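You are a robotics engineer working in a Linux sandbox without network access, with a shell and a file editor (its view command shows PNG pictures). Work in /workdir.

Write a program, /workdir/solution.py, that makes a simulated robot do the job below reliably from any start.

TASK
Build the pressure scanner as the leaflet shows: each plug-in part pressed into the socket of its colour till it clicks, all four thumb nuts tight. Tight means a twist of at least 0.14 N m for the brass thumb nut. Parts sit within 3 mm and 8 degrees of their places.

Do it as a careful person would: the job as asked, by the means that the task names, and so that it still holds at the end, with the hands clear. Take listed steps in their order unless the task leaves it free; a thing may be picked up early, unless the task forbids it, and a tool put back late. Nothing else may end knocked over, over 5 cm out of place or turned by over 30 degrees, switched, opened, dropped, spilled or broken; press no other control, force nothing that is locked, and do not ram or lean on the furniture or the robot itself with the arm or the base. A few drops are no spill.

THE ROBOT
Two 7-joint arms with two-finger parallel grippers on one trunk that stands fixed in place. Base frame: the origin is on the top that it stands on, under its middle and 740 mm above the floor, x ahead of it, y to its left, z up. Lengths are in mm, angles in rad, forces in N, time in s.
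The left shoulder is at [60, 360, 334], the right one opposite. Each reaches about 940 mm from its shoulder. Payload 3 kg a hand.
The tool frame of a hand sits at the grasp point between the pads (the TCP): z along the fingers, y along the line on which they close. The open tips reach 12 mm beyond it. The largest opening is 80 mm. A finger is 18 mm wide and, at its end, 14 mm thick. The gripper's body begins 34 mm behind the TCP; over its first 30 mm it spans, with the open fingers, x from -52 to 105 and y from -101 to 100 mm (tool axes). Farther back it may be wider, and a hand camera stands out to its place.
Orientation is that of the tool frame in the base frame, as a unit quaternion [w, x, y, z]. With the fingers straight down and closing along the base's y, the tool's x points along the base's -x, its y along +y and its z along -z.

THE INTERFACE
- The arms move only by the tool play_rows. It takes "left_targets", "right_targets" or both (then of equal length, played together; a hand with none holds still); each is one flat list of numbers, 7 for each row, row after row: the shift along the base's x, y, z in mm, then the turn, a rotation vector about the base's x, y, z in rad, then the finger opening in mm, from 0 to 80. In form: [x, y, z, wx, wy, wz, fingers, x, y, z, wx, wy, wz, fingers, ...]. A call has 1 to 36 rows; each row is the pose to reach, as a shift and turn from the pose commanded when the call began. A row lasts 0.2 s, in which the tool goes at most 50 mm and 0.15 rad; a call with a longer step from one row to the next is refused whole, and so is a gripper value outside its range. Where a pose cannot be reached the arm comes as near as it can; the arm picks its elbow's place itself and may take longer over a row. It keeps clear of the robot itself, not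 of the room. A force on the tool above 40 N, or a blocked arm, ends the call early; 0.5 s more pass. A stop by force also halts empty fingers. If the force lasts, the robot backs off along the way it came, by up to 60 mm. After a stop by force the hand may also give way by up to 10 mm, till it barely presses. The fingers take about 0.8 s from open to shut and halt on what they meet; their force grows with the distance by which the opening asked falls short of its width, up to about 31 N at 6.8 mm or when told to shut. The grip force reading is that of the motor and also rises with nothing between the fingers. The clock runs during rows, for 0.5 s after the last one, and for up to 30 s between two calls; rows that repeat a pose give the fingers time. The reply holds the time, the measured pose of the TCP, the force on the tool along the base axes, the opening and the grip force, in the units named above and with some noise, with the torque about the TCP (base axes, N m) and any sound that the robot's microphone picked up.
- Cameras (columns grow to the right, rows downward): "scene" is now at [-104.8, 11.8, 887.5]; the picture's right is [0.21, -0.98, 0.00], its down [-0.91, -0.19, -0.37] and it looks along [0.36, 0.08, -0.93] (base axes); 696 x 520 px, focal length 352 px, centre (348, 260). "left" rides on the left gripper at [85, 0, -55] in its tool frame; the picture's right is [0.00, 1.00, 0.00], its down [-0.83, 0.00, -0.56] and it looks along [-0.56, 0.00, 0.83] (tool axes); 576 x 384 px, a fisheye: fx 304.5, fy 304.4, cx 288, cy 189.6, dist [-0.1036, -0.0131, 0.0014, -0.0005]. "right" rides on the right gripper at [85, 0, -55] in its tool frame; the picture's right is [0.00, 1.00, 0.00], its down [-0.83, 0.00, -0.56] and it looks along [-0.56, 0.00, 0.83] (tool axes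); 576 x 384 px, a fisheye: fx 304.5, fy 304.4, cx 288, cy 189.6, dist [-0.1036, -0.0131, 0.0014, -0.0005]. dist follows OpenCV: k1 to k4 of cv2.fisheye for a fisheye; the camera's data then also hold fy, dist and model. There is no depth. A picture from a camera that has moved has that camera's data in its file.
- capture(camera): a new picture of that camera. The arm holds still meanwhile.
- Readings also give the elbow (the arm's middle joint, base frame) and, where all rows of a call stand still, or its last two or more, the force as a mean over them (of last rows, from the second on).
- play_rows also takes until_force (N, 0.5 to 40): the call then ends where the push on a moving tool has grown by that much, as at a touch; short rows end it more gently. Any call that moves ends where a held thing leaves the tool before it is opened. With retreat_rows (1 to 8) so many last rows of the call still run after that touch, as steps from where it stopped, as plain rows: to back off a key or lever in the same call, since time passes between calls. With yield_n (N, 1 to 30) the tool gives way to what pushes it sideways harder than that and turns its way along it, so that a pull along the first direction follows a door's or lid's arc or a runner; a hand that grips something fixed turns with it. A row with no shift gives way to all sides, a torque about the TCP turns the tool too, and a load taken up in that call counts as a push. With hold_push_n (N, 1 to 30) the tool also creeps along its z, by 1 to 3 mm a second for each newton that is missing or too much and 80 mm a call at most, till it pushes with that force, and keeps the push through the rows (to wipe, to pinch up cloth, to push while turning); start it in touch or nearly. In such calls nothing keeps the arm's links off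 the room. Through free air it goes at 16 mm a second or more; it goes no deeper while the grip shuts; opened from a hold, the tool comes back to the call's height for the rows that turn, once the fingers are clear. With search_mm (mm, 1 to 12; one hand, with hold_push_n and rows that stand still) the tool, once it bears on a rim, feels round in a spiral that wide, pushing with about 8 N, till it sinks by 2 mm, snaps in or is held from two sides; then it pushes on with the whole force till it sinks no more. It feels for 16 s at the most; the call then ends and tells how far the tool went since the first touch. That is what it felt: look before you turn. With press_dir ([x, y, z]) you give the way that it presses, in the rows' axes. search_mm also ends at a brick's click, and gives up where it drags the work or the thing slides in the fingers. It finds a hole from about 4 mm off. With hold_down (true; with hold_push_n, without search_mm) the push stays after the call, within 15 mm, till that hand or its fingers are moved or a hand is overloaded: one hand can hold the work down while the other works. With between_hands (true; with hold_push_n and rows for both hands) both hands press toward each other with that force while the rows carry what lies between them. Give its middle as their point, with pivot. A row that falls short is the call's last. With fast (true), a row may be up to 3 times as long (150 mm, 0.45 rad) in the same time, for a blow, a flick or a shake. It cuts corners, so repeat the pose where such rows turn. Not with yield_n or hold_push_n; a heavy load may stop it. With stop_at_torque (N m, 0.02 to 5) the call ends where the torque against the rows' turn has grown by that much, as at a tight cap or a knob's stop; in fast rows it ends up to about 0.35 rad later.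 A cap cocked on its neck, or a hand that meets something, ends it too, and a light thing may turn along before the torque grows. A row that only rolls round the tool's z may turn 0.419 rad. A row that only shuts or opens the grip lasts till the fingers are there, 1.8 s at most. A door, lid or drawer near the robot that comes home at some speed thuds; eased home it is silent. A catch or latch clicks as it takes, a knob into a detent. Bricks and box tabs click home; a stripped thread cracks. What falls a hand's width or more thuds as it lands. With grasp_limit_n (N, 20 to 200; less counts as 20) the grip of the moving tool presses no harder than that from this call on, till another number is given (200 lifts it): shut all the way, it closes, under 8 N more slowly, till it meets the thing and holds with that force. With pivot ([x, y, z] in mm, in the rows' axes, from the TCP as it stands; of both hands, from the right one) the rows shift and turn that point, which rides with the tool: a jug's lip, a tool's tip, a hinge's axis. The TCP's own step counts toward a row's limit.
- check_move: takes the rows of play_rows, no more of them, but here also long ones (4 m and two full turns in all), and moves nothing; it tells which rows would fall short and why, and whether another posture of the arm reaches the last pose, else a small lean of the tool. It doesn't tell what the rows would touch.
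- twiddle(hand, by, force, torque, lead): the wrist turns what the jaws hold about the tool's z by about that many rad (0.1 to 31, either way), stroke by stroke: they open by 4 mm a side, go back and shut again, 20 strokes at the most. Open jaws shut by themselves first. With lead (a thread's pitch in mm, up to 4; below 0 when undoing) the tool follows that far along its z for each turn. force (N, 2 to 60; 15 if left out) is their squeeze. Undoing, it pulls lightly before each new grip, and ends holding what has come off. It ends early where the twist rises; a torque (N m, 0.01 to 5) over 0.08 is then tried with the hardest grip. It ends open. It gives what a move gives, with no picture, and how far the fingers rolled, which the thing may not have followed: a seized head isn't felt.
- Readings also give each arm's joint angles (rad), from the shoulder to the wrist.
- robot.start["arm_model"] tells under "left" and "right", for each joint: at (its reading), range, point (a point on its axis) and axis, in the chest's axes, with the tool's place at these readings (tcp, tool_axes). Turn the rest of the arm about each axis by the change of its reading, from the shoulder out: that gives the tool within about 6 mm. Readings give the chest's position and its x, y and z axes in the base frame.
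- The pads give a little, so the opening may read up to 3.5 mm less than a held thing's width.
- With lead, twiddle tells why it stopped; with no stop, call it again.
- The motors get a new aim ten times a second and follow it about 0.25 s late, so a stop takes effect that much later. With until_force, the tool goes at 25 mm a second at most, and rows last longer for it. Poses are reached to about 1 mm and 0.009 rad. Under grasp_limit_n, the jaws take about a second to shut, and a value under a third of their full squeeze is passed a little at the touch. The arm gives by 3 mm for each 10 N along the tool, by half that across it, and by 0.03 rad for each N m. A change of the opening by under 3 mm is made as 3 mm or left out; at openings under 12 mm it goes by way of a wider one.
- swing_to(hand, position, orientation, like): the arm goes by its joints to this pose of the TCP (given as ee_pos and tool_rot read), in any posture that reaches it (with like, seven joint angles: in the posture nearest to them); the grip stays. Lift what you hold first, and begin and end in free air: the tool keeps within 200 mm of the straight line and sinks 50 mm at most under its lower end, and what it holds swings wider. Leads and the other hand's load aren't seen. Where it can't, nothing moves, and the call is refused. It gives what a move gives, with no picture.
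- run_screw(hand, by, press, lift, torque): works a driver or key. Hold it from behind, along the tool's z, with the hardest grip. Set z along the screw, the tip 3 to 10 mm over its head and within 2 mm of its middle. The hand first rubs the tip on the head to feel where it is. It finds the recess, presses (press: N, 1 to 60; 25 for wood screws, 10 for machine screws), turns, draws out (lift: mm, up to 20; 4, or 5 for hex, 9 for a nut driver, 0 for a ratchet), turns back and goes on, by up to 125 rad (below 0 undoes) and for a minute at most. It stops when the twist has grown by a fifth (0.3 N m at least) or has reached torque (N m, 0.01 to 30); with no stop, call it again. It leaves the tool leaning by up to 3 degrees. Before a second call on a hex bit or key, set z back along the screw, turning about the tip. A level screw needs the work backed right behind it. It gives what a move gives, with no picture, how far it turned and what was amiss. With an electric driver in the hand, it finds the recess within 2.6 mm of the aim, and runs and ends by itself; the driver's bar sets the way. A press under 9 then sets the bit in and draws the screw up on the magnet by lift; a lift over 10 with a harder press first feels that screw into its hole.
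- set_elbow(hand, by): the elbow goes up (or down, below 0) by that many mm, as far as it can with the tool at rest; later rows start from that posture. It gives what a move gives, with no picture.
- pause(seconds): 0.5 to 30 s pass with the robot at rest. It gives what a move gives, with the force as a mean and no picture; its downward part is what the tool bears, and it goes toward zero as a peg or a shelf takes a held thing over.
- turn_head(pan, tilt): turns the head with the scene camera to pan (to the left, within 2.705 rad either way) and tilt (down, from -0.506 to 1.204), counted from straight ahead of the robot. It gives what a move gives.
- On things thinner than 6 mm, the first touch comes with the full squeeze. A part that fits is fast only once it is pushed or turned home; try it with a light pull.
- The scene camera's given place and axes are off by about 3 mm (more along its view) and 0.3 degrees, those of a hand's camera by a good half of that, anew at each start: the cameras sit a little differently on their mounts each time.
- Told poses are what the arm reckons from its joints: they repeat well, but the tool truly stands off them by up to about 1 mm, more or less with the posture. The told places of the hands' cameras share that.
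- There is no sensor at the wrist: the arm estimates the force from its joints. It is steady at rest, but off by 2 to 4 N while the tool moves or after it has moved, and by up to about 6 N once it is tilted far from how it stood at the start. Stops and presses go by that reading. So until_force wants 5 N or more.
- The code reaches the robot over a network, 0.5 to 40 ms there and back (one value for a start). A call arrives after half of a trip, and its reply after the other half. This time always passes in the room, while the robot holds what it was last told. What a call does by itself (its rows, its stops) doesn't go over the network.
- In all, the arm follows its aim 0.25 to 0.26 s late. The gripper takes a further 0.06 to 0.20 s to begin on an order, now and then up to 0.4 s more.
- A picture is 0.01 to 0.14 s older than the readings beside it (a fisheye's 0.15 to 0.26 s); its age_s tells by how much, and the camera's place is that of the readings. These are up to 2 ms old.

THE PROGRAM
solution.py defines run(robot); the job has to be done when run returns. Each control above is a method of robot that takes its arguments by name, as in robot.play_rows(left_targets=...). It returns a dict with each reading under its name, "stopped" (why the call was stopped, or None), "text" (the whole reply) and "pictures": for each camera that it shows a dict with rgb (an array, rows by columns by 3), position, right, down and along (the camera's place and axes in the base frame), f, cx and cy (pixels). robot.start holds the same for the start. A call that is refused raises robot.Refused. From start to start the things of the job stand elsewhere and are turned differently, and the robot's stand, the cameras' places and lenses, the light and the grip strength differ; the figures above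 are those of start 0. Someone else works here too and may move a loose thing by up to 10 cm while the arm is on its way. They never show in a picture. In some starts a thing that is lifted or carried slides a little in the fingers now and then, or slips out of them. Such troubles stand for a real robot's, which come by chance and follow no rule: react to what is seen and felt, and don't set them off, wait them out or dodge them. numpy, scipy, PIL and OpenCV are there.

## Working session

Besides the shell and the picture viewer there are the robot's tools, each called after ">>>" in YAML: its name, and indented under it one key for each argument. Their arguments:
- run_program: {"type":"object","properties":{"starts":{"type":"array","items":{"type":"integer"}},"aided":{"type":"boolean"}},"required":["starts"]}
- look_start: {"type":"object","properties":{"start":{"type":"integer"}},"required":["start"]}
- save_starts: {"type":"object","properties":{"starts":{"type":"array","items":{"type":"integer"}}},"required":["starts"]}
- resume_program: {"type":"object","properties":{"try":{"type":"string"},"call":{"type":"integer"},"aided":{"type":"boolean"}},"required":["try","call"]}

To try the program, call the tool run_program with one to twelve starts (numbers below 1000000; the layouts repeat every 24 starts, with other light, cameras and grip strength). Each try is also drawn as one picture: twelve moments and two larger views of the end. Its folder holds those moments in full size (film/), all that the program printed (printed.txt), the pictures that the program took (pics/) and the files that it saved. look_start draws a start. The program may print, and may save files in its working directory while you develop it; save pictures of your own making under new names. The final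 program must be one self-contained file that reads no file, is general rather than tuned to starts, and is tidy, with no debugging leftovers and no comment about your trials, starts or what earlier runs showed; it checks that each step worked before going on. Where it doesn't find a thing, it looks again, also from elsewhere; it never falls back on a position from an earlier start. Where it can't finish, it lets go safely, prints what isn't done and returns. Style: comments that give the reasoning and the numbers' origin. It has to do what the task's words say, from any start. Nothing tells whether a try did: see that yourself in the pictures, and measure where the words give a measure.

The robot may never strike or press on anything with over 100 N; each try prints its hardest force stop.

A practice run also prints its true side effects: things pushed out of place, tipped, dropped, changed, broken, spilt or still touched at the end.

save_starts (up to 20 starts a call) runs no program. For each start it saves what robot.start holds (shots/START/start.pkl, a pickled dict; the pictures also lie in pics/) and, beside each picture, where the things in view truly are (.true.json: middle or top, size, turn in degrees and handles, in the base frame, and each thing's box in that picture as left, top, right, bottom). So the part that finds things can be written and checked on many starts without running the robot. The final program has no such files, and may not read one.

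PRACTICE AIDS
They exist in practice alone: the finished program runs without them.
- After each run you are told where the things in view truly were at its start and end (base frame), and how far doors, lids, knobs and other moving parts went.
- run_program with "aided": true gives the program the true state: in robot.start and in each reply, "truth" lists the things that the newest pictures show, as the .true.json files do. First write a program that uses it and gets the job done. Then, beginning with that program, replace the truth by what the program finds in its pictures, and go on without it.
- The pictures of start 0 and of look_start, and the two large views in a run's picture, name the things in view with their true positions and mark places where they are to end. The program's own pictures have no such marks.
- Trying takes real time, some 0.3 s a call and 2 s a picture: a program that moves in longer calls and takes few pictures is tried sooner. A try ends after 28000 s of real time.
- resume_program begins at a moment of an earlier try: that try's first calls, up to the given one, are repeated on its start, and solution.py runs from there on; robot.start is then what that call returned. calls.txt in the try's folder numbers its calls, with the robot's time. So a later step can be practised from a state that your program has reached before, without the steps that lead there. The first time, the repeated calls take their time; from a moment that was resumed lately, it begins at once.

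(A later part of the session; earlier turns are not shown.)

View /tmp/g0.png

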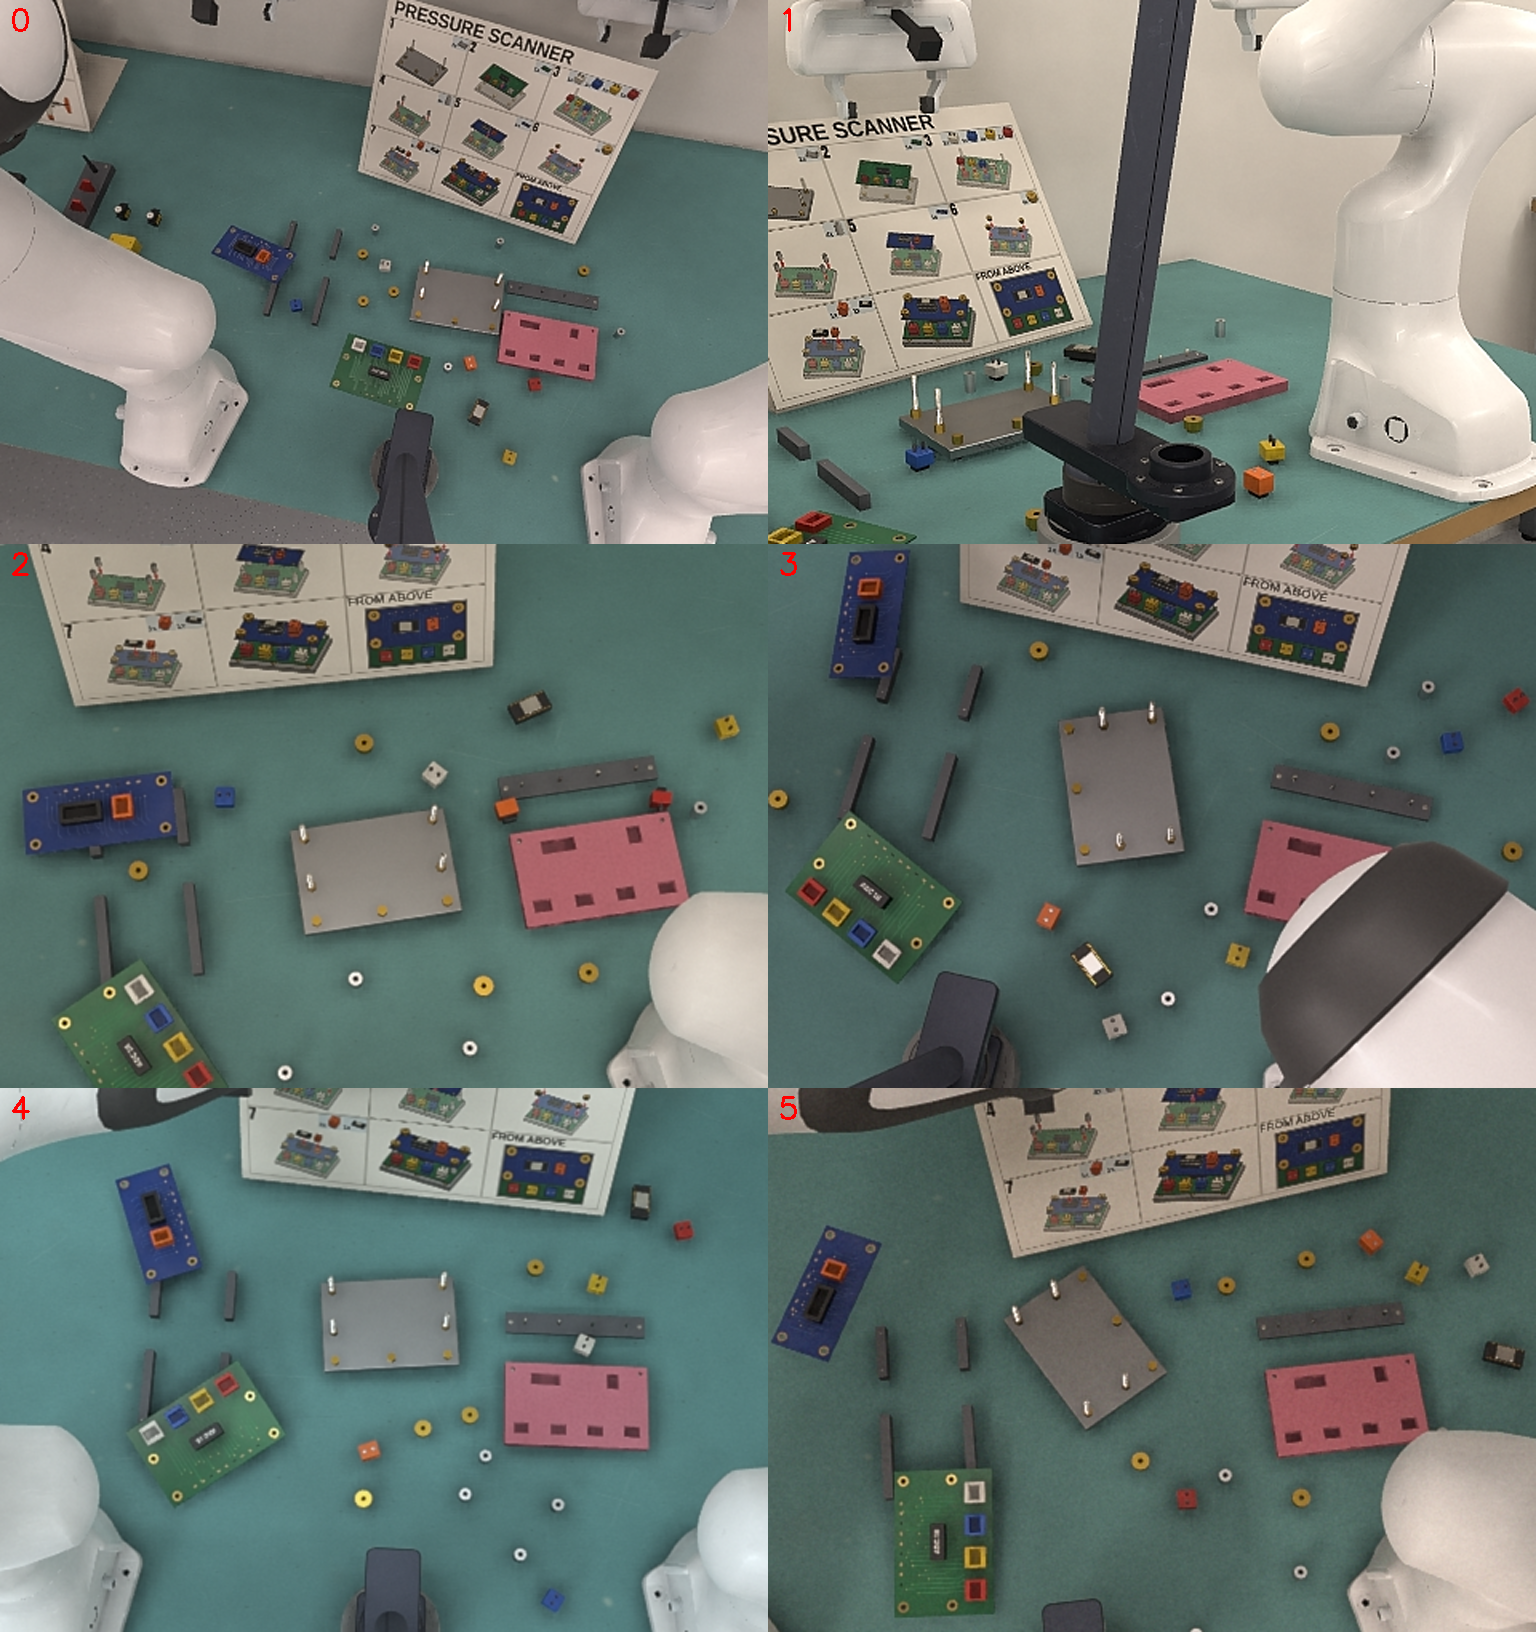

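View /tmp/g1.png

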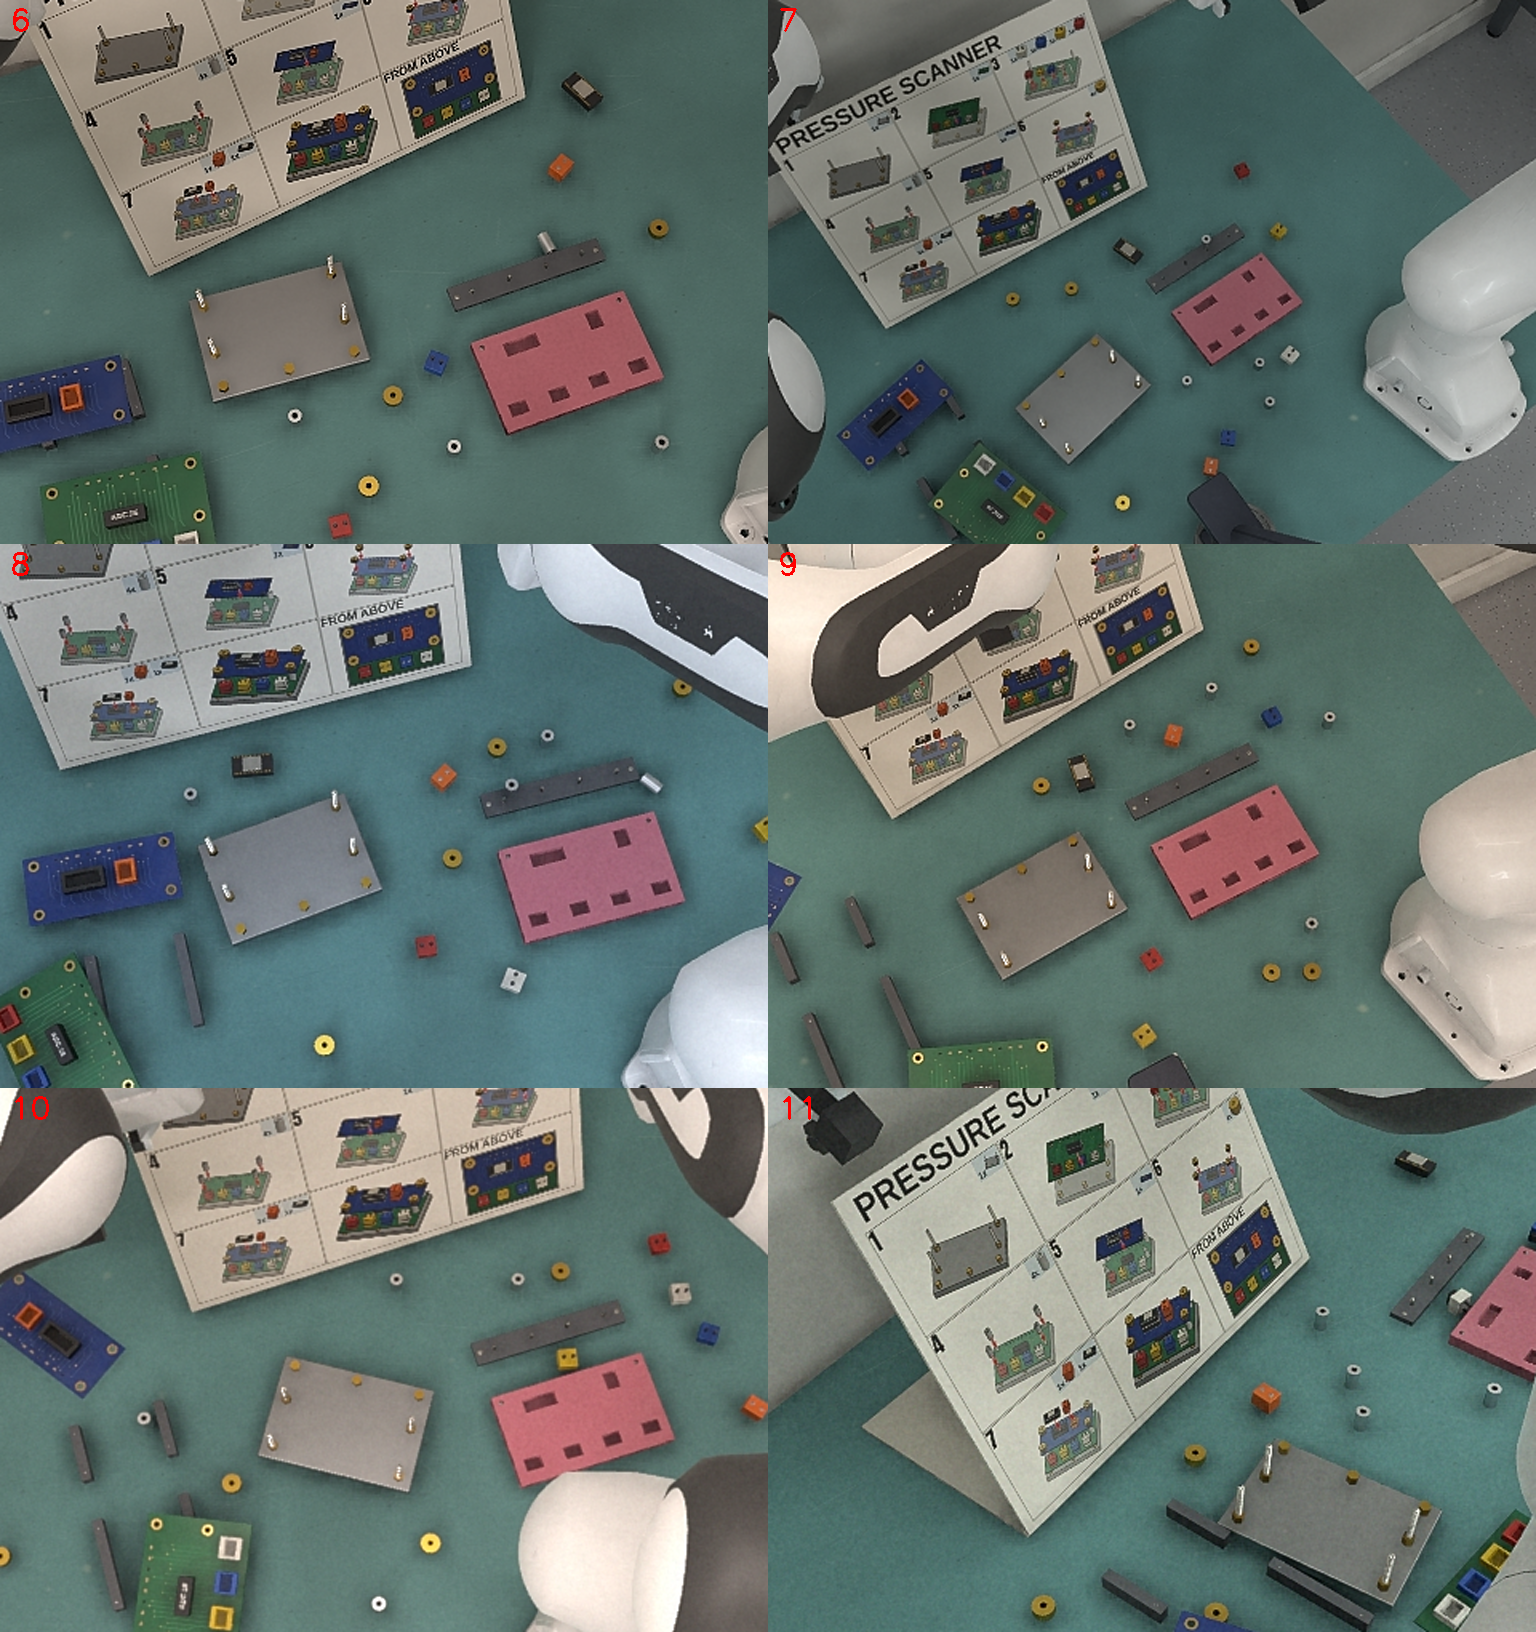

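View /tmp/g2.png

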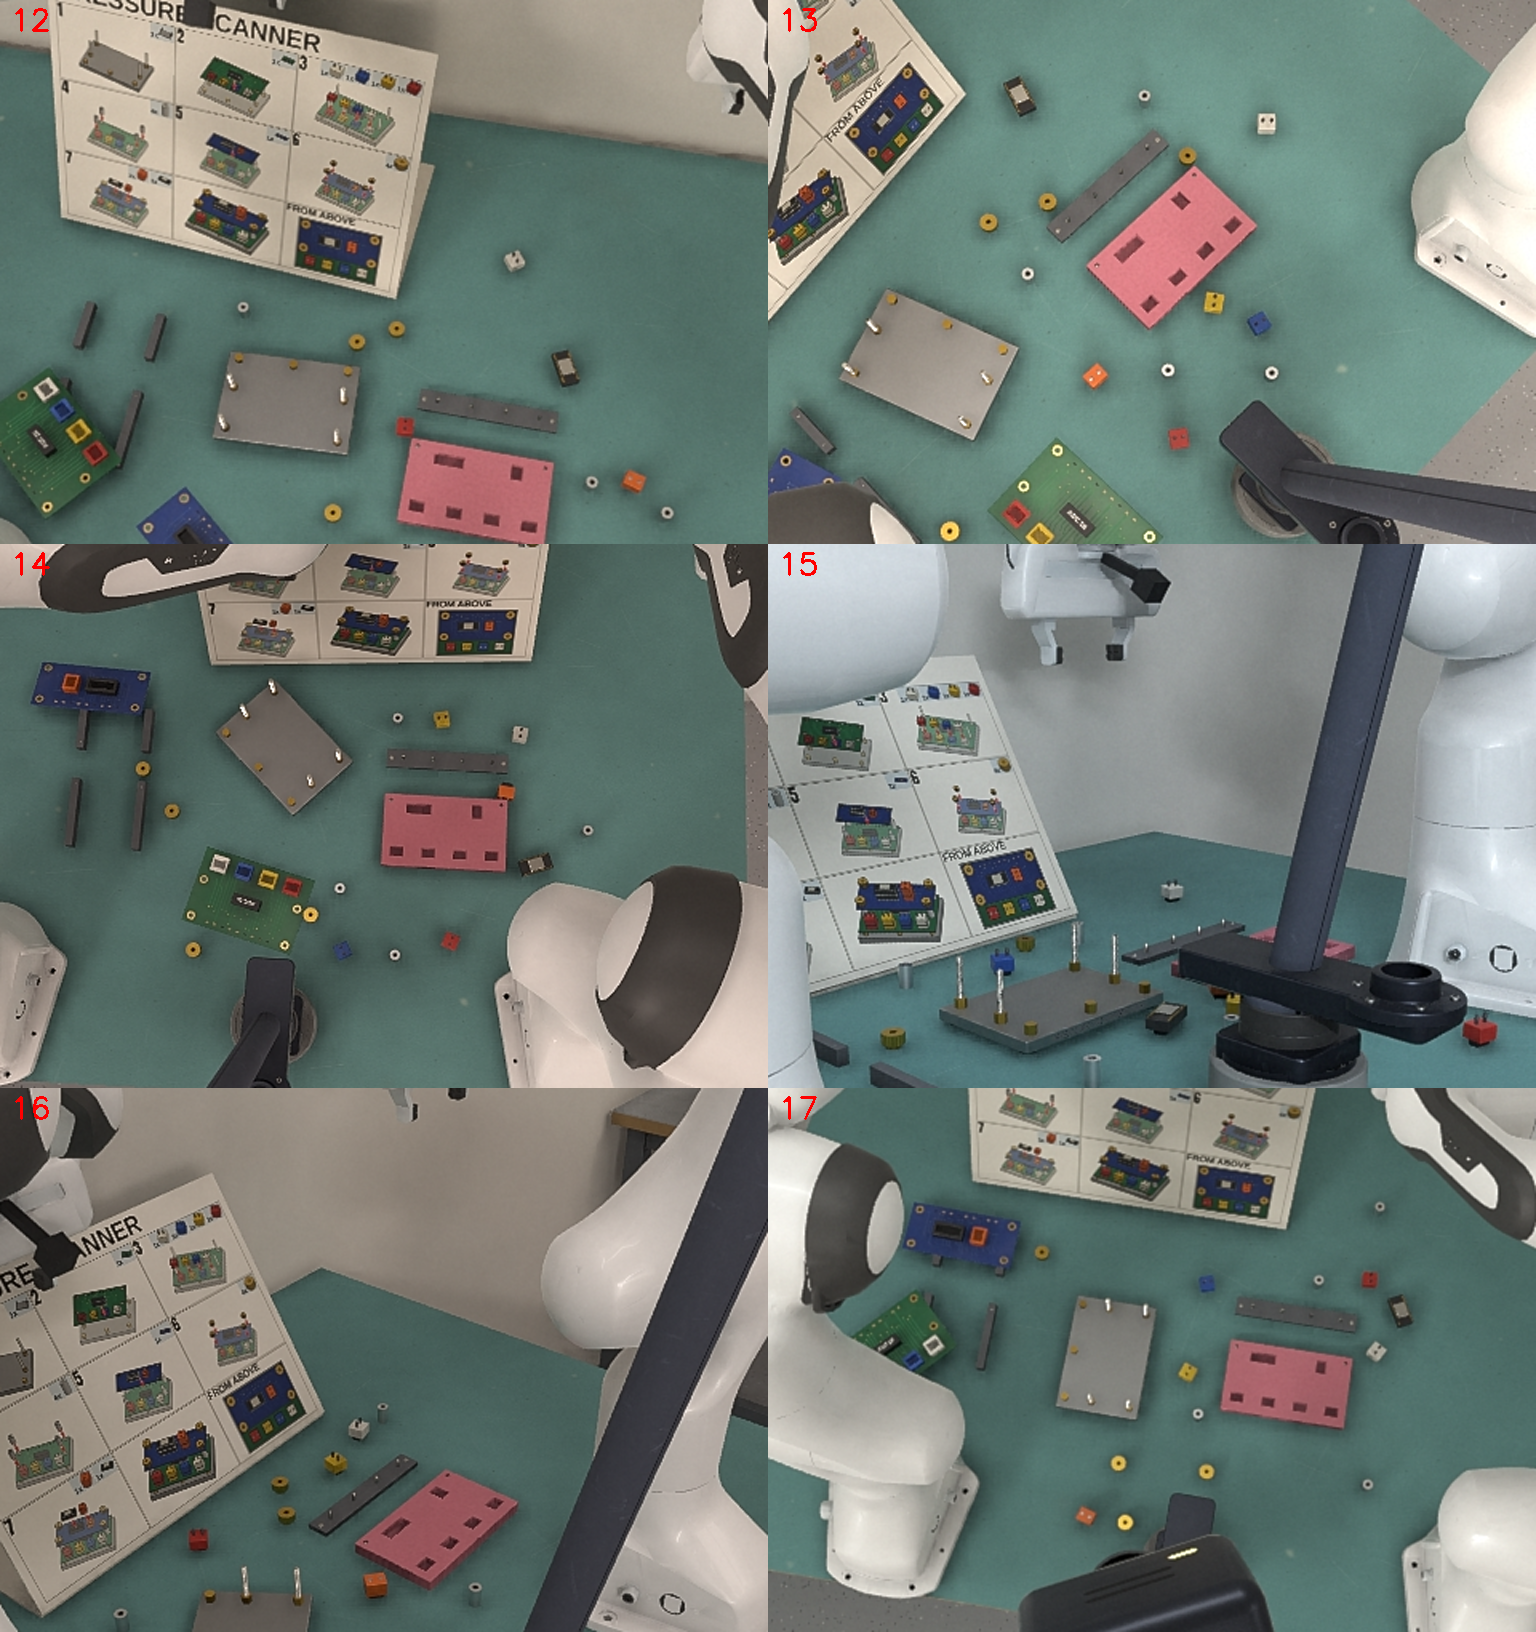

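View /tmp/g3.png

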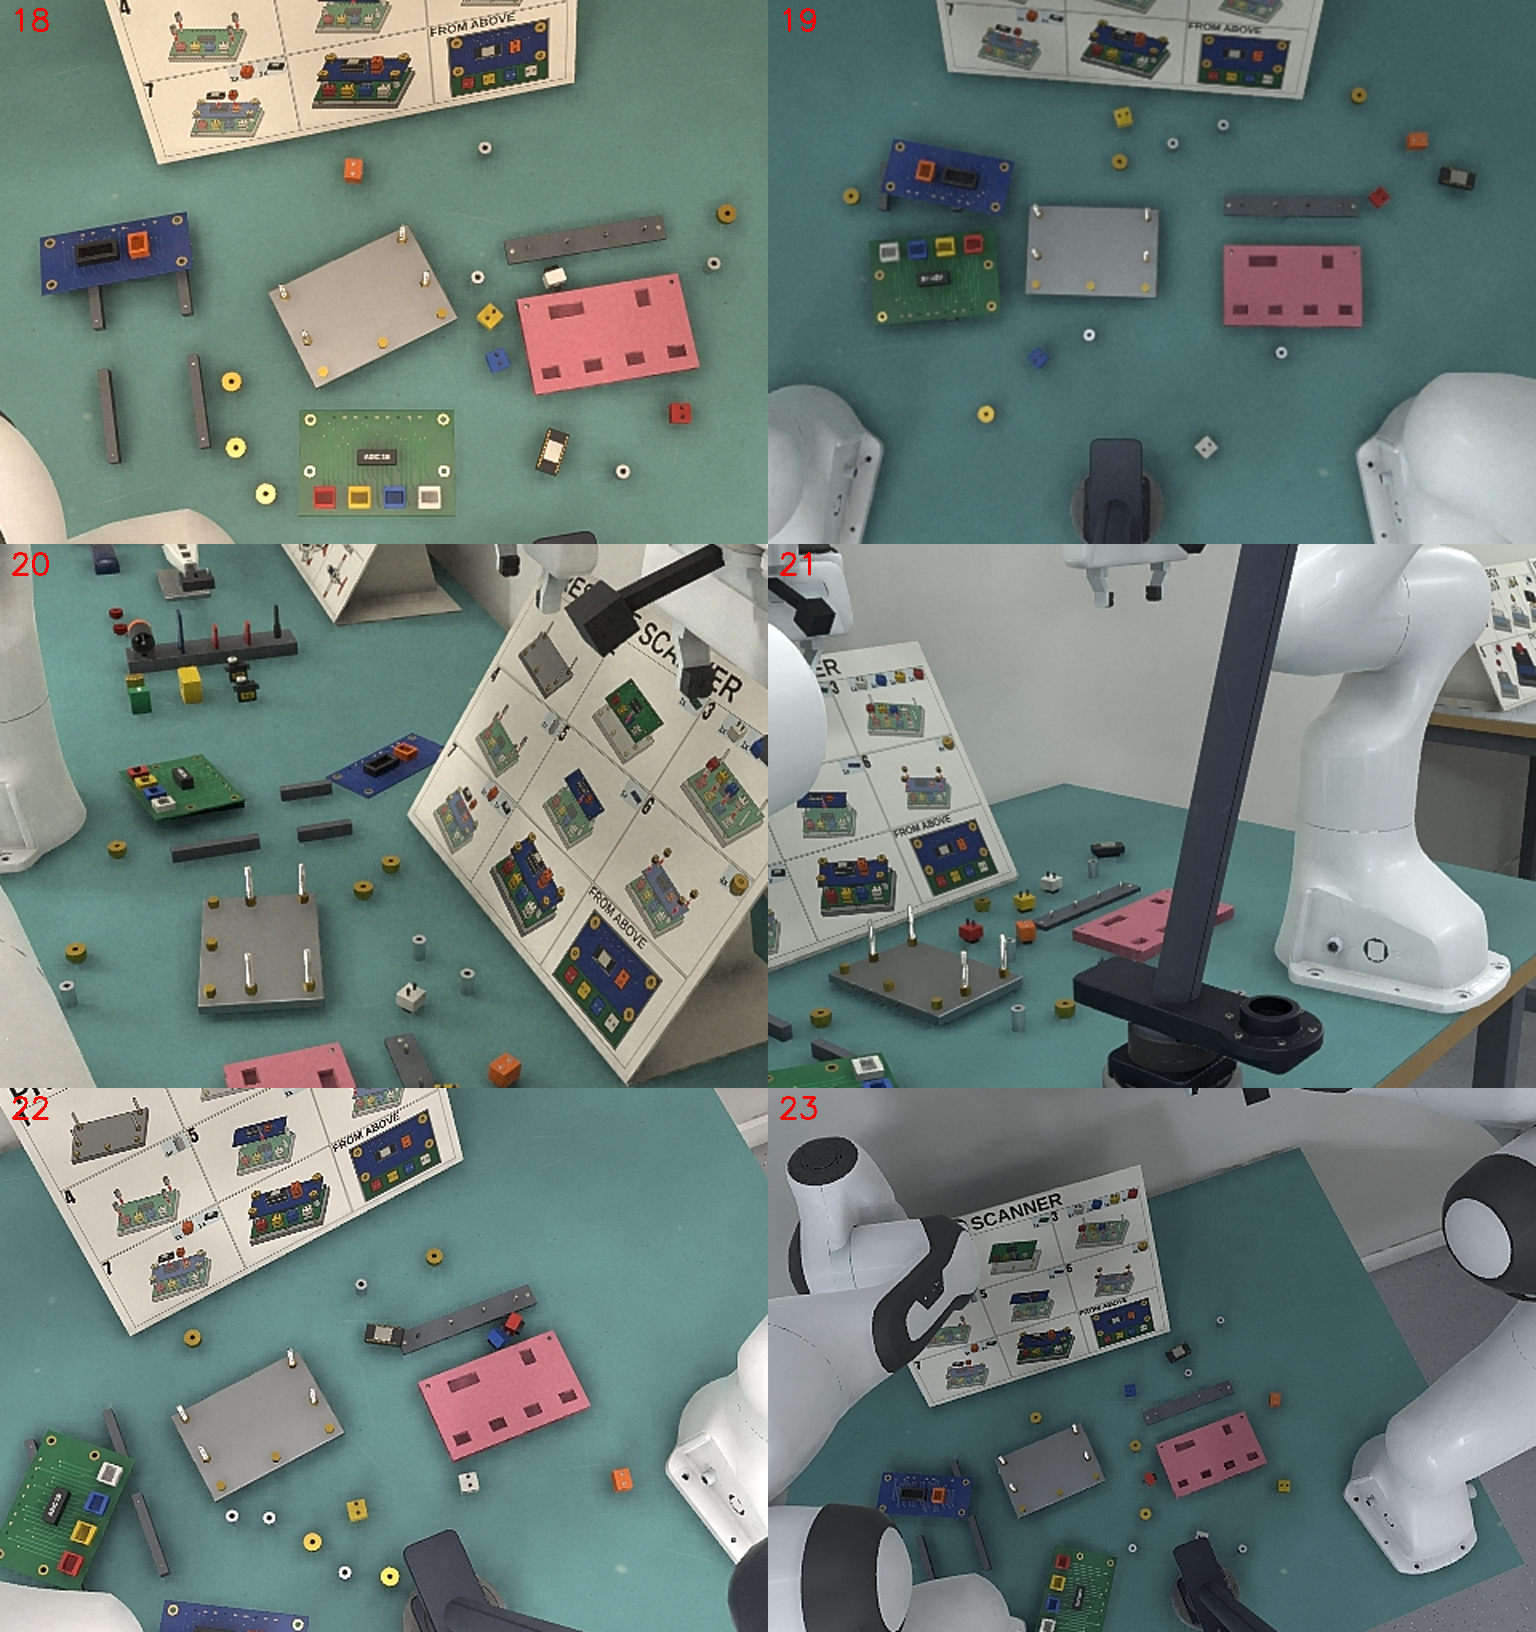

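```bash
cd /workdir; python3 -c "
import json,pickle
import numpy as np
for s in range(24):
    d=json.load(open(f'shots/{s}/pics/000_scene.true.json'))
    c=json.load(open(f'shots/{s}/pics/000_scene.json'))
    st=pickle.load(open(f'shots/{s}/start.pkl','rb'))
    print(s,c['position'],c['f'],st['pictures']['scene']['rgb'].shape[:2],st.get('head pan, tilt'),len(d['things']),[(t['name'],t['tilt'],t['foot_top_z']) for t in d['things'] if t['tilt'] or t['foot_top_z'][0]])
d=pickle.load(open('shots/0/start.pkl','rb'))
for k,v in d.items():
    if k not in('pictures','text'): print(k,v)
print({k:v for k,v in d['pictures']['left'].items() if k!='rgb'})
" | sed "s/'//g"
```

```text
0 [-104.8, 11.8, 887.5] 351.7 (520, 696) [0.211, 1.194] 16 [(logger board, 6, [0.0, 28.0])]
1 [-595.3, 419.7, 399.2] 711.9 (520, 696) None 16 []
2 [-15.0, -41.6, 1056.8] 714.3 (520, 696) None 16 [(sensor board, 6, [0.0, 30.0]), (logger board, 0, [14.0, 26.0]), (red pressure sensor, 90, [0.0, 18.0]), (terminal block, 90, [0.0, 16.0])]
3 [-54.2, -184.4, 1059.5] 714.3 (520, 696) None 16 [(sensor board, 9, [0.0, 30.0]), (logger board, 10, [0.0, 28.0])]
4 [-62.2, 13.6, 1156.9] 676.1 (520, 696) None 16 [(sensor board, 9, [0.0, 41.0]), (logger board, 6, [0.0, 28.0])]
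5 [-24.2, -56.5, 1054.7] 662.2 (520, 696) None 16 [(sensor board, 6, [0.0, 31.0])]
6 [-2.1, 84.2, 1019.5] 714.3 (520, 696) None 16 [(sensor board, 0, [14.0, 29.0]), (logger board, 0, [14.0, 26.0]), (steel spacer, 90, [-2.0, 13.0])]
7 [-20.2, 145.8, 1053.8] 512.7 (520, 696) None 16 [(sensor board, 9, [0.0, 41.0]), (logger board, 0, [14.0, 26.0]), (steel spacer, 0, [6.0, 26.0])]
8 [5.2, -30.7, 1040.4] 714.3 (520, 696) None 16 [(sensor board, 10, [0.0, 32.0]), (logger board, 0, [14.0, 26.0]), (steel spacer, 90, [-2.0, 13.0]), (steel spacer, 0, [6.0, 26.0])]
9 [-70.4, 80.7, 1069.7] 659.0 (520, 696) None 16 [(sensor board, 9, [0.0, 30.0])]
10 [30.2, -121.4, 1084.4] 714.3 (520, 696) None 16 [(sensor board, 10, [0.0, 39.0])]
11 [71.9, 650.8, 753.0] 714.3 (520, 696) None 15 [(logger board, 0, [14.0, 26.0]), (blue pressure sensor, 90, [0.0, 18.0]), (white pressure sensor, 90, [0.0, 18.0])]
12 [-44.3, -91.5, 1074.9] 631.2 (520, 696) None 16 [(sensor board, 0, [14.0, 29.0])]
13 [16.9, 175.9, 1130.7] 714.3 (520, 696) None 16 [(logger board, 0, [14.0, 26.0])]
14 [6.5, -125.0, 1131.0] 565.7 (520, 696) None 16 [(logger board, 14, [0.0, 27.0]), (terminal block, 90, [0.0, 16.0])]
15 [-397.5, 563.5, 331.8] 714.3 (520, 696) None 16 [(sensor board, 7, [0.0, 27.0]), (brass thumb nut, 3, [0.0, 13.0])]
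16 [-262.1, 454.0, 744.9] 714.3 (520, 696) None 15 [(logger board, 8, [0.0, 32.0])]
17 [-142.5, 9.9, 1405.2] 714.3 (520, 696) None 16 [(sensor board, 7, [0.0, 36.0]), (logger board, 0, [14.0, 26.0])]
18 [69.6, 147.9, 1039.8] 697.1 (520, 696) None 16 [(logger board, 17, [0.0, 31.0]), (white pressure sensor, 90, [0.0, 18.0])]
19 [70.1, -34.5, 1054.5] 581.3 (520, 696) None 16 [(sensor board, 0, [14.0, 29.0]), (logger board, 0, [14.0, 26.0])]
20 [138.5, -709.2, 630.5] 714.3 (520, 696) None 16 [(sensor board, 7, [0.0, 34.0]), (yellow pressure sensor, 0, [6.0, 30.0])]
21 [-442.5, 569.2, 442.6] 714.3 (520, 696) None 16 [(sensor board, 7, [0.0, 37.0]), (logger board, 6, [0.0, 29.0])]
22 [-103.5, 122.3, 1089.6] 685.2 (520, 696) None 16 [(sensor board, 0, [14.0, 29.0]), (red pressure sensor, 90, [0.0, 18.0]), (blue pressure sensor, 45, [-4.0, 26.0]), (controller module, 14, [-2.0, 25.0])]
23 [-27.6, 98.1, 1133.1] 451.8 (520, 696) None 14 [(sensor board, 8, [0.0, 32.0]), (logger board, 0, [14.0, 26.0]), (red pressure sensor, 90, [0.0, 18.0])]
stopped None
time 0.0
left_ee_pos [558.1, 362.5, 300.5]
left_tool_rot [0.0, -0.001, 1.0, -0.001]
left_force [0.0, 0.0, 0.0]
left_wrist_torque [0.0, 0.0, 0.0]
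left_finger_gap 79.9
left_finger_force 0.1
left_joint angles [-0.01, -0.112, 0.005, 2.285, 0.003, 0.969, -0.005]
left_elbow [107.1, 359.9, 657.0]
right_ee_pos [663.0, -216.8, 261.8]
right_tool_rot [0.0, 0.0, 1.0, 0.0]
right_force [0.0, 0.0, 0.0]
right_wrist_torque [0.0, 0.0, 0.0]
right_finger_gap 79.9
right_finger_force 0.0
right_joint angles [0.15, 0.283, 0.091, 1.88, -0.03, 0.979, 0.253]
right_elbow [223.9, -328.0, 615.0]
chest position [0.2, 0.1, 333.9]
chest axes [[1.0, 0.0, 0.0], [0.0, 1.0, 0.0], [0.0, 0.0, 1.0]]
head pan, tilt [0.211, 1.194]
arm_model {left: {at: [-0.01082, -0.11083, 0.00524, 2.28411, 0.00262, 0.96831, -0.00524], range: [[-2.86234, 2.86234], [-1.72788, 1.72788], [-2.86234, 2.86234], [0.10472, 3.03687], [-2.86234, 2.86234], [-0.57596, 3.12414], [-3.64774, 2.07694]], point: [[60.0, 360.0, 0.0], [60.0, 360.0, 0.0], [25.0, 359.6, 314.1], [107.0, 360.1, 323.2], [470.2, 362.2, 173.6], [470.2, 362.2, 173.6], [558.1, 362.7, 66.6]], axis: [[0.0, 0.0, -1.0], [-0.0108, 0.9999, 0.0], [0.1107, 0.0012, -0.9939], [-0.0056, 1.0, 0.0006], [-0.8239, -0.005, 0.5667], [-0.0072, 1.0, -0.0016], [0.0001, 0.0016, 1.0]], slides: [False, False, False, False, False, False, False], tcp: [558.1, 362.5, -33.4], tool_axes: [[-1.0, -0.0019, 0.0001], [-0.0019, 1.0, -0.0016], [-0.0001, -0.0016, -1.0]]}, right: {at: [0.14923, 0.28292, 0.09076, 1.88042, -0.03054, 0.97965, 0.25342], range: [[-2.86234, 2.86234], [-1.72788, 1.72788], [-2.86234, 2.86234], [0.10472, 3.03687], [-2.86234, 2.86234], [-0.57596, 3.12414], [-3.64774, 2.07694]], point: [[60.0, -360.0, 0.0], [60.0, -360.0, 0.0], [147.3, -346.9, 303.5], [224.2, -327.8, 280.5], [577.9, -238.8, 134.9], [577.9, -238.8, 134.9], [663.1, -216.7, 27.9]], axis: [[0.0, 0.0, 1.0], [-0.1487, 0.9889, 0.0], [0.2761, 0.0415, 0.9602], [-0.2341,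 0.9719, 0.0253], [0.8037, 0.2081, -0.5575], [-0.2506, 0.9681, 0.0], [-0.0002, -0.0001, -1.0]], slides: [False, False, False, False, False, False, False], tcp: [663.0, -216.7, -72.1], tool_axes: [[-1.0, 0.0002, 0.0002], [0.0002, 1.0, -0.0001], [-0.0002, -0.0001, -1.0]]}}
{position: array([471.7, 361.8, 354.6]), right: array([-0.0018,  1.    , -0.0024]), down: array([0.8274, 0.0029, 0.5618]), along: array([ 0.5618, -0.0011, -0.8274]), f: 304.5, cx: 288.0, cy: 189.6, fy: 304.4, dist: array([-0.1036, -0.0131,  0.0014, -0.0005]), model: fisheye, age_s: 0.179}
```

```bash
cd /workdir; cat > /tmp/rng.py <<'E'
import json,pickle,collections
import numpy as np
P=collections.defaultdict(list)
for s in range(24):
    st=pickle.load(open(f'shots/{s}/start.pkl','rb'))
    th={}
    for c in ('scene','left','right'):
        for t in json.load(open(f'shots/{s}/pics/000_{c}.true.json'))['things']:
            th[(t['name'],tuple(t['centre']))]=t
    for t in th.values(): P[t['name']].append(t['centre']+[t['yaw']])
    g=lambda n:[(t['centre'][:2],t['yaw']) for t in th.values() if t['name']==n]
    print(s,st['left_ee_pos'],st['right_ee_pos'],st['left_tool_rot'][1],st['right_tool_rot'][1],st['chest position'],len(th),'base',g('scanner base'),'leaf',g('leaflet'), st['pictures']['left']['f'],st['pictures']['right']['f'],st['pictures']['right']['rgb'].shape[:2])
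for k,v in P.items(): print(k,np.min(v,0),np.max(v,0))
E
python3 /tmp/rng.py | sed 's/\.0//g'
```

```text
0 [558.1, 362.5, 300.5] [663, -216.8, 261.8] -001 0 [0.2, 0.1, 333.9] 16 base [([299, -36], -89)] leaf [] 304.5 304.5 (384, 576)
1 [549.7, -107, 283.8] [399.6, -536.7, 345.4] 0 -001 [0.1, 0, 333.8] 16 base [([300, -80], -90)] leaf [([584, -122], -82)] 304.5 304.5 (384, 576)
2 [557.4, -44.3, 333.2] [448.6, -501.5, 287] 001 0 [0.1, -0.1, 333.9] 16 base [([280, -84], -90)] leaf [] 304.5 304.5 (384, 576)
3 [485.6, -6.3, 252.8] [367.4, -562.3, 286.9] -002 -002 [0.1, -0.1, 334] 16 base [([300, -75], -159)] leaf [] 304.5 304.5 (384, 576)
4 [520.6, 149.1, 281.6] [544.8, -395.4, 345.8] 0 0 [0.1, 0.1, 334.1] 16 base [([336, 13], -85)] leaf [] 304.5 304.5 (384, 576)
5 [542.7, -23.7, 245.5] [468.1, -481.8, 303.1] 0 0 [0.1, 0.1, 334.2] 16 base [([344, -33], 30)] leaf [] 304.5 304.5 (384, 576)
6 [564.3, 240.8, 270.8] [548.5, -216.5, 332.5] 0 -001 [-0.1, -0.1, 334.2] 16 base [([370, 48], -94)] leaf [] 304.5 304.5 (384, 576)
7 [663.2, 210.4, 261.4] [515.6, -390, 252.9] 0 0 [-0, -0, 334.2] 16 base [([265, 48], 100)] leaf [] 304.5 304.5 (384, 576)
8 [608, 45.1, 309.6] [409.1, -322.8, 285] -001 0 [0.2, 0.1, 333.9] 16 base [([330, -21], -84)] leaf [] 304.5 304.5 (384, 576)
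9 [484.5, -25.8, 292.3] [405.3, -380.7, 305.3] 0 0 [-0.1, -0.1, 334] 16 base [([291, 15], 93)] leaf [] 304.5 304.5 (384, 576)
10 [483.7, -30.7, 328.8] [402.3, -533.2, 283.6] -001 -002 [-0, -0, 334] 16 base [([314, -175], 59)] leaf [] 304.5 304.5 (384, 576)
11 [620, 315.5, 312.5] [593.9, -119.1, 286.4] 0 0 [-0.1, 0.1, 333.9] 15 base [([279, 128], 6)] leaf [([557, 70], -91)] 304.5 304.5 (384, 576)
12 [654.1, 190, 268.1] [543.7, -348, 348.6] 0 0 [-0.2, -0.2, 333.9] 16 base [([312, 76], 93)] leaf [] 304.5 304.5 (384, 576)
13 [547.2, 166.3, 288.6] [562.1, -317.9, 280.4] 001 0 [-0.1, -0, 334] 16 base [([332, 165], 21)] leaf [] 304.5 304.5 (384, 576)
14 [517.4, -11.6, 276.6] [451.5, -497.2, 303.6] 0 -001 [-0, -0.1, 334] 16 base [([350, 16], -134)] leaf [] 304.5 304.5 (384, 576)
15 [609.3, 237.3, 315.1] [478, -291.5, 271.7] 0 -001 [-0.1, 0.1, 333.9] 16 base [([250, -30], -90)] leaf [] 304.5 304.5 (384, 576)
16 [571, -58.1, 265] [436.6, -529.9, 349.8] 0 0 [-0.2, -0, 334] 15 base [([279, -44], 125)] leaf [([568, -173], -88)] 304.5 304.5 (384, 576)
17 [609.9, 320.1, 326.7] [501.4, -215.9, 283.1] 0 001 [0, 0.1, 334] 16 base [([247, 136], 179)] leaf [] 304.5 304.5 (384, 576)
18 [529.6, 453.1, 293.6] [649.9, -169.7, 300.7] 0 0 [0.1, 0.1, 334.1] 16 base [([315, 128], -73)] leaf [] 304.5 304.5 (384, 576)
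19 [672.8, 128.2, 341.2] [463.2, -438.3, 334.2] -001 001 [-0.1, -0.2, 334] 16 base [([288, 34], -91)] leaf [] 304.5 304.5 (384, 576)
20 [550.4, 207.9, 264.4] [502.7, -206.4, 339.5] 0 0 [-0.1, -0.1, 334] 16 base [([261, 69], -101)] leaf [] 304.5 304.5 (384, 576)
21 [556.3, -64.5, 259.8] [449.6, -498.8, 315] 0 0 [-0, 0.3, 333.9] 16 base [([326, -49], -179)] leaf [] 304.5 304.5 (384, 576)
22 [594.4, 183.6, 332.1] [526, -190.5, 269.4] -001 0 [-0, 0.1, 333.9] 16 base [([266, 104], -83)] leaf [] 304.5 304.5 (384, 576)
23 [507.5, 236.1, 252.9] [629.3, -265.6, 322.2] 0 0 [0.1, 0.1, 334] 14 base [([269, 154], -87)] leaf [([529, 91], -92)] 304.5 304.5 (384, 576)
scanner base [ 247. -175.   28. -179.] [370. 165.  28. 179.]
sensor board [  67.   11.    8. -177.] [256. 410.  22. 148.]
logger board [  70.   80.    6. -159.] [495. 381.  20. 173.]
steel spacer [  37. -444.    6. -179.] [504. 161.  16. 180.]
red pressure sensor [ -30. -531.    9. -169.] [473.  54.  12. 179.]
yellow pressure sensor [  54. -471.   12. -171.] [447.  43.  18. 176.]
blue pressure sensor [  38. -543.    9. -178.] [415. 230.  12. 178.]
white pressure sensor [  66. -532.    9. -166.] [534.  98.  12. 167.]
controller module [  -3. -466.    8. -153.] [510. -11.  11. 178.]
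terminal block [  34. -557.    8. -178.] [448. 126.  10. 178.]
brass thumb nut [  42. -454.    6. -172.] [477. 327.   6. 171.]
leaflet [ 529. -173.  133.  -92.] [584.  91. 133. -82.]
```

>>> look_start:
  start: 2

```text
time: 0.0
left_ee_pos: [557.4, -44.3, 333.2]
left_tool_rot: [-0.001, 0.001, 1.0, 0.001]
left_force: [0.0, 0.0, 0.0]
left_wrist_torque: [0.0, 0.0, 0.0]
left_finger_gap: 79.9
left_finger_force: 0.2
left_joint angles: [0.569, 0.286, 0.127, 1.688, -0.038, 1.173, 0.705]
left_elbow: [195.1, 261.1, 614.0]
right_ee_pos: [448.6, -501.5, 287.0]
right_tool_rot: [0.0, 0.0, 1.0, 0.0]
right_force: [0.0, 0.0, 0.0]
right_wrist_torque: [0.0, 0.0, 0.0]
right_finger_gap: 79.9
right_finger_force: 0.1
right_joint angles: [-0.372, -0.351, 0.021, 2.566, 0.009, 0.927, -0.358]
right_elbow: [32.1, -346.9, 658.9]
chest position: [0.1, -0.1, 333.9]
chest axes: [[1.0, 0.0004, 0.0], [-0.0004, 1.0, 0.0], [0.0, 0.0, 1.0]]
pictures: runs/003_start2/pics/000_scene.png, runs/003_start2/pics/000_right.png, runs/003_start2/pics/000_left.png
```

```bash
cd /workdir; ls -R runs | head; python3 -c "
import pickle
d=pickle.load(open('shots/2/start.pkl','rb'))
print(d.keys()); print(d['text'][-600:])
"; which gcc g++ cc clang; python3 -c "import numba" ; python3 -c "import mujoco"; python3 -c "import matplotlib"; python3 -c "import sklearn"; python3 -c "import torch"
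```

```text
runs:
003_start2

runs/003_start2:
pics

runs/003_start2/pics:
000_left.json
000_left.png
000_right.json
dict_keys(['stopped', 'text', 'time', 'left_ee_pos', 'left_tool_rot', 'left_force', 'left_wrist_torque', 'left_finger_gap', 'left_finger_force', 'left_joint angles', 'left_elbow', 'right_ee_pos', 'right_tool_rot', 'right_force', 'right_wrist_torque', 'right_finger_gap', 'right_finger_force', 'right_joint angles', 'right_elbow', 'chest position', 'chest axes', 'pictures', 'arm_model'])
 [0.0, 0.0, 0.0]
left_wrist_torque: [0.0, 0.0, 0.0]
left_finger_gap: 79.9
left_finger_force: 0.2
left_joint angles: [0.569, 0.286, 0.127, 1.688, -0.038, 1.173, 0.705]
left_elbow: [195.1, 261.1, 614.0]
right_ee_pos: [448.6, -501.5, 287.0]
right_tool_rot: [0.0, 0.0, 1.0, 0.0]
right_force: [0.0, 0.0, 0.0]
right_wrist_torque: [0.0, 0.0, 0.0]
right_finger_gap: 79.9
right_finger_force: 0.1
right_joint angles: [-0.372, -0.351, 0.021, 2.566, 0.009, 0.927, -0.358]
right_elbow: [32.1, -346.9, 658.9]
chest position: [0.1, -0.1, 333.9]
chest axes: [[1.0, 0.0004, 0.0], [-0.0004, 1.0, 0.0], [0.0, 0.0, 1.0]]which: no gcc in (/usr/local/sbin:/usr/local/bin:/usr/sbin:/usr/bin:/sbin:/bin)
which: no g++ in (/usr/local/sbin:/usr/local/bin:/usr/sbin:/usr/bin:/sbin:/bin)
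which: no cc in (/usr/local/sbin:/usr/local/bin:/usr/sbin:/usr/bin:/sbin:/bin)
which: no clang in (/usr/local/sbin:/usr/local/bin:/usr/sbin:/usr/bin:/sbin:/bin)
Traceback (most recent call last):
  File "<string>", line 1, in <module>
    import numba
ModuleNotFoundError: No module named 'numba'
Traceback (most recent call last):
  File "<string>", line 1, in <module>
    import matplotlib
ModuleNotFoundError: No module named 'matplotlib'
Traceback (most recent call last):
  File "<string>", line 1, in <module>
    import sklearn
ModuleNotFoundError: No module named 'sklearn'
Traceback (most recent call last):
  File "<string>", line 1, in <module>
    import torch
ModuleNotFoundError: No module named 'torch'
```

View /workdir/runs/003_start2/pics/000_scene.png

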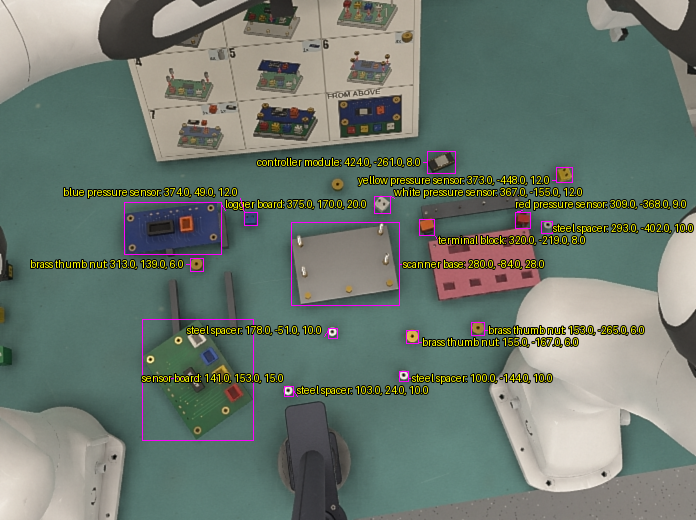

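```bash
mkdir -p /workdir/dev && cd /workdir && cat > dev/x_core.py <<'E'
import math, time, pickle, json
import numpy as np, cv2
from scipy.spatial.transform import Rotation as Rot

def quat_R(q): return Rot.from_quat([q[1],q[2],q[3],q[0]]).as_matrix()
def R_quat(R):
    q=Rot.from_matrix(R).as_quat(); return [float(q[3]),float(q[0]),float(q[1]),float(q[2])]
def rv(v): return Rot.from_rotvec(v).as_matrix()
def Rz(a): return rv([0,0,a])
DOWN=np.diag([-1.,1.,-1.])
def down(yaw=0.,pitch=0.):
    return Rz(yaw)@DOWN@rv([0,pitch,0])
CAM=np.array([85.,0,-55]); ALONG=np.array([-0.5616,0,0.8274])
class X:
    def __init__(s,robot):
        s.r=robot; s.last=robot.start; s.n=0
        s.p={h:np.array(s.last[h+'_ee_pos']) for h in('left','right')}
        s.R={h:quat_R(s.last[h+'_tool_rot']) for h in('left','right')}
        s.g={h:min(80.,s.last[h+'_finger_gap']+.1) for h in('left','right')}
    def show(s,h,tag=''):
        l=s.last
        print(tag,'t',l['time'],h,l[h+'_ee_pos'],'cmd',np.round(s.p[h],1),'F',l[h+'_force'],'T',l[h+'_wrist_torque'],'gap',l[h+'_finger_gap'],l[h+'_finger_force'],'q',l[h+'_joint angles'],l['stopped'],flush=True)
    def move(s,h,p=None,R=None,g=None,step=45,turn=0.14,hold=0,**kw):
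        p=s.p[h] if p is None else np.array(p,float); R=s.R[h] if R is None else R; g=s.g[h] if g is None else g
        d=p-s.p[h]; w=Rot.from_matrix(R@s.R[h].T).as_rotvec()
        n=max(1,math.ceil(np.linalg.norm(d)/step),math.ceil(np.linalg.norm(w)/turn))
        rows=[]
        for i in list(range(1,n+1))+[n]*hold: rows+=[*(d*i/n),*(w*i/n),g]
        t=time.time()
        s.last=s.r.play_rows(**{h+'_targets':[float(x) for x in rows]},**kw)
        s.p[h],s.R[h],s.g[h]=p,R,g
        s.show(h,'move %.1fs'%(time.time()-t))
        if s.last['stopped'] or 'hold_push_n' in kw or np.linalg.norm(s.last[h+'_ee_pos']-p)>3:
            print(s.last['text'][:400])
            s.p[h]=np.array(s.last[h+'_ee_pos']); s.R[h]=quat_R(s.last[h+'_tool_rot'])
        return s.last
    def cap(s,h,name):
        t=time.time()
        r=s.r.capture(camera=h)
        pickle.dump(r,open(name+'.pkl','wb')); print('cap',name,'%.1fs'%(time.time()-t))
        return r
    def look(s,h,pt,dist,R,name):
        p=np.array(pt)-R@(CAM+ALONG*dist)
        s.move(h,p,R,hold=1); return s.cap(h,name)
E
cat > /tmp/e.py <<'E'
def run(robot):
    x=X(robot)
    import os; print(os.getcwd(), os.listdir('.'), [m for m in dir(robot) if not m.startswith('_')])
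    r=x.move('left',[557,-44,400]); print(r['text']); print(r.keys(), r['pictures'].keys())
    x.move('left',[400,350,350])
    x.move('right',[350,-250,330])
    # leaflet
    for i,(y,z) in enumerate([(-200,200),(-80,200),(40,200),(40,90),(-80,90),(-200,90)]):
        x.look('right',[470+z*0.55,y,z],175,down(0,-0.3),'leaf%d'%i)
    x.move('right',[300,-200,250])
    x.look('right',[280,-84,20],200,down(0,0.596),'base_top')
    x.look('right',[280,-84,20],190,down(0,0),'base_0')
    x.look('right',[320,-219,8],130,down(0,0),'term0')
    x.look('right',[320,-219,8],130,down(1.57,0),'term1')
    x.look('right',[309,-368,9],130,down(1.57,0),'red1')
    x.look('right',[309,-368,9],130,down(0,0),'red0')
    x.look('right',[309,-368,9],130,down(-1.57,0),'red2')
    x.look('right',[373,-448,12],130,down(-1.57,0),'yel2')
    r=x.look('right',[373,-448,12],130,down(0,0),'yel0')
    print(r['text'],r.keys())
    x.look('right',[424,-261,8],130,down(0,0),'ctl0')
    x.move('right',[350,-400,250])
    x.look('left',[375,170,20],160,down(0,0.596),'log_top')
    x.look('left',[141,153,20],170,down(-1.2,0.596),'sen_top')
E
cat dev/x_core.py /tmp/e.py > solution.py
```

```text
(no output)
```

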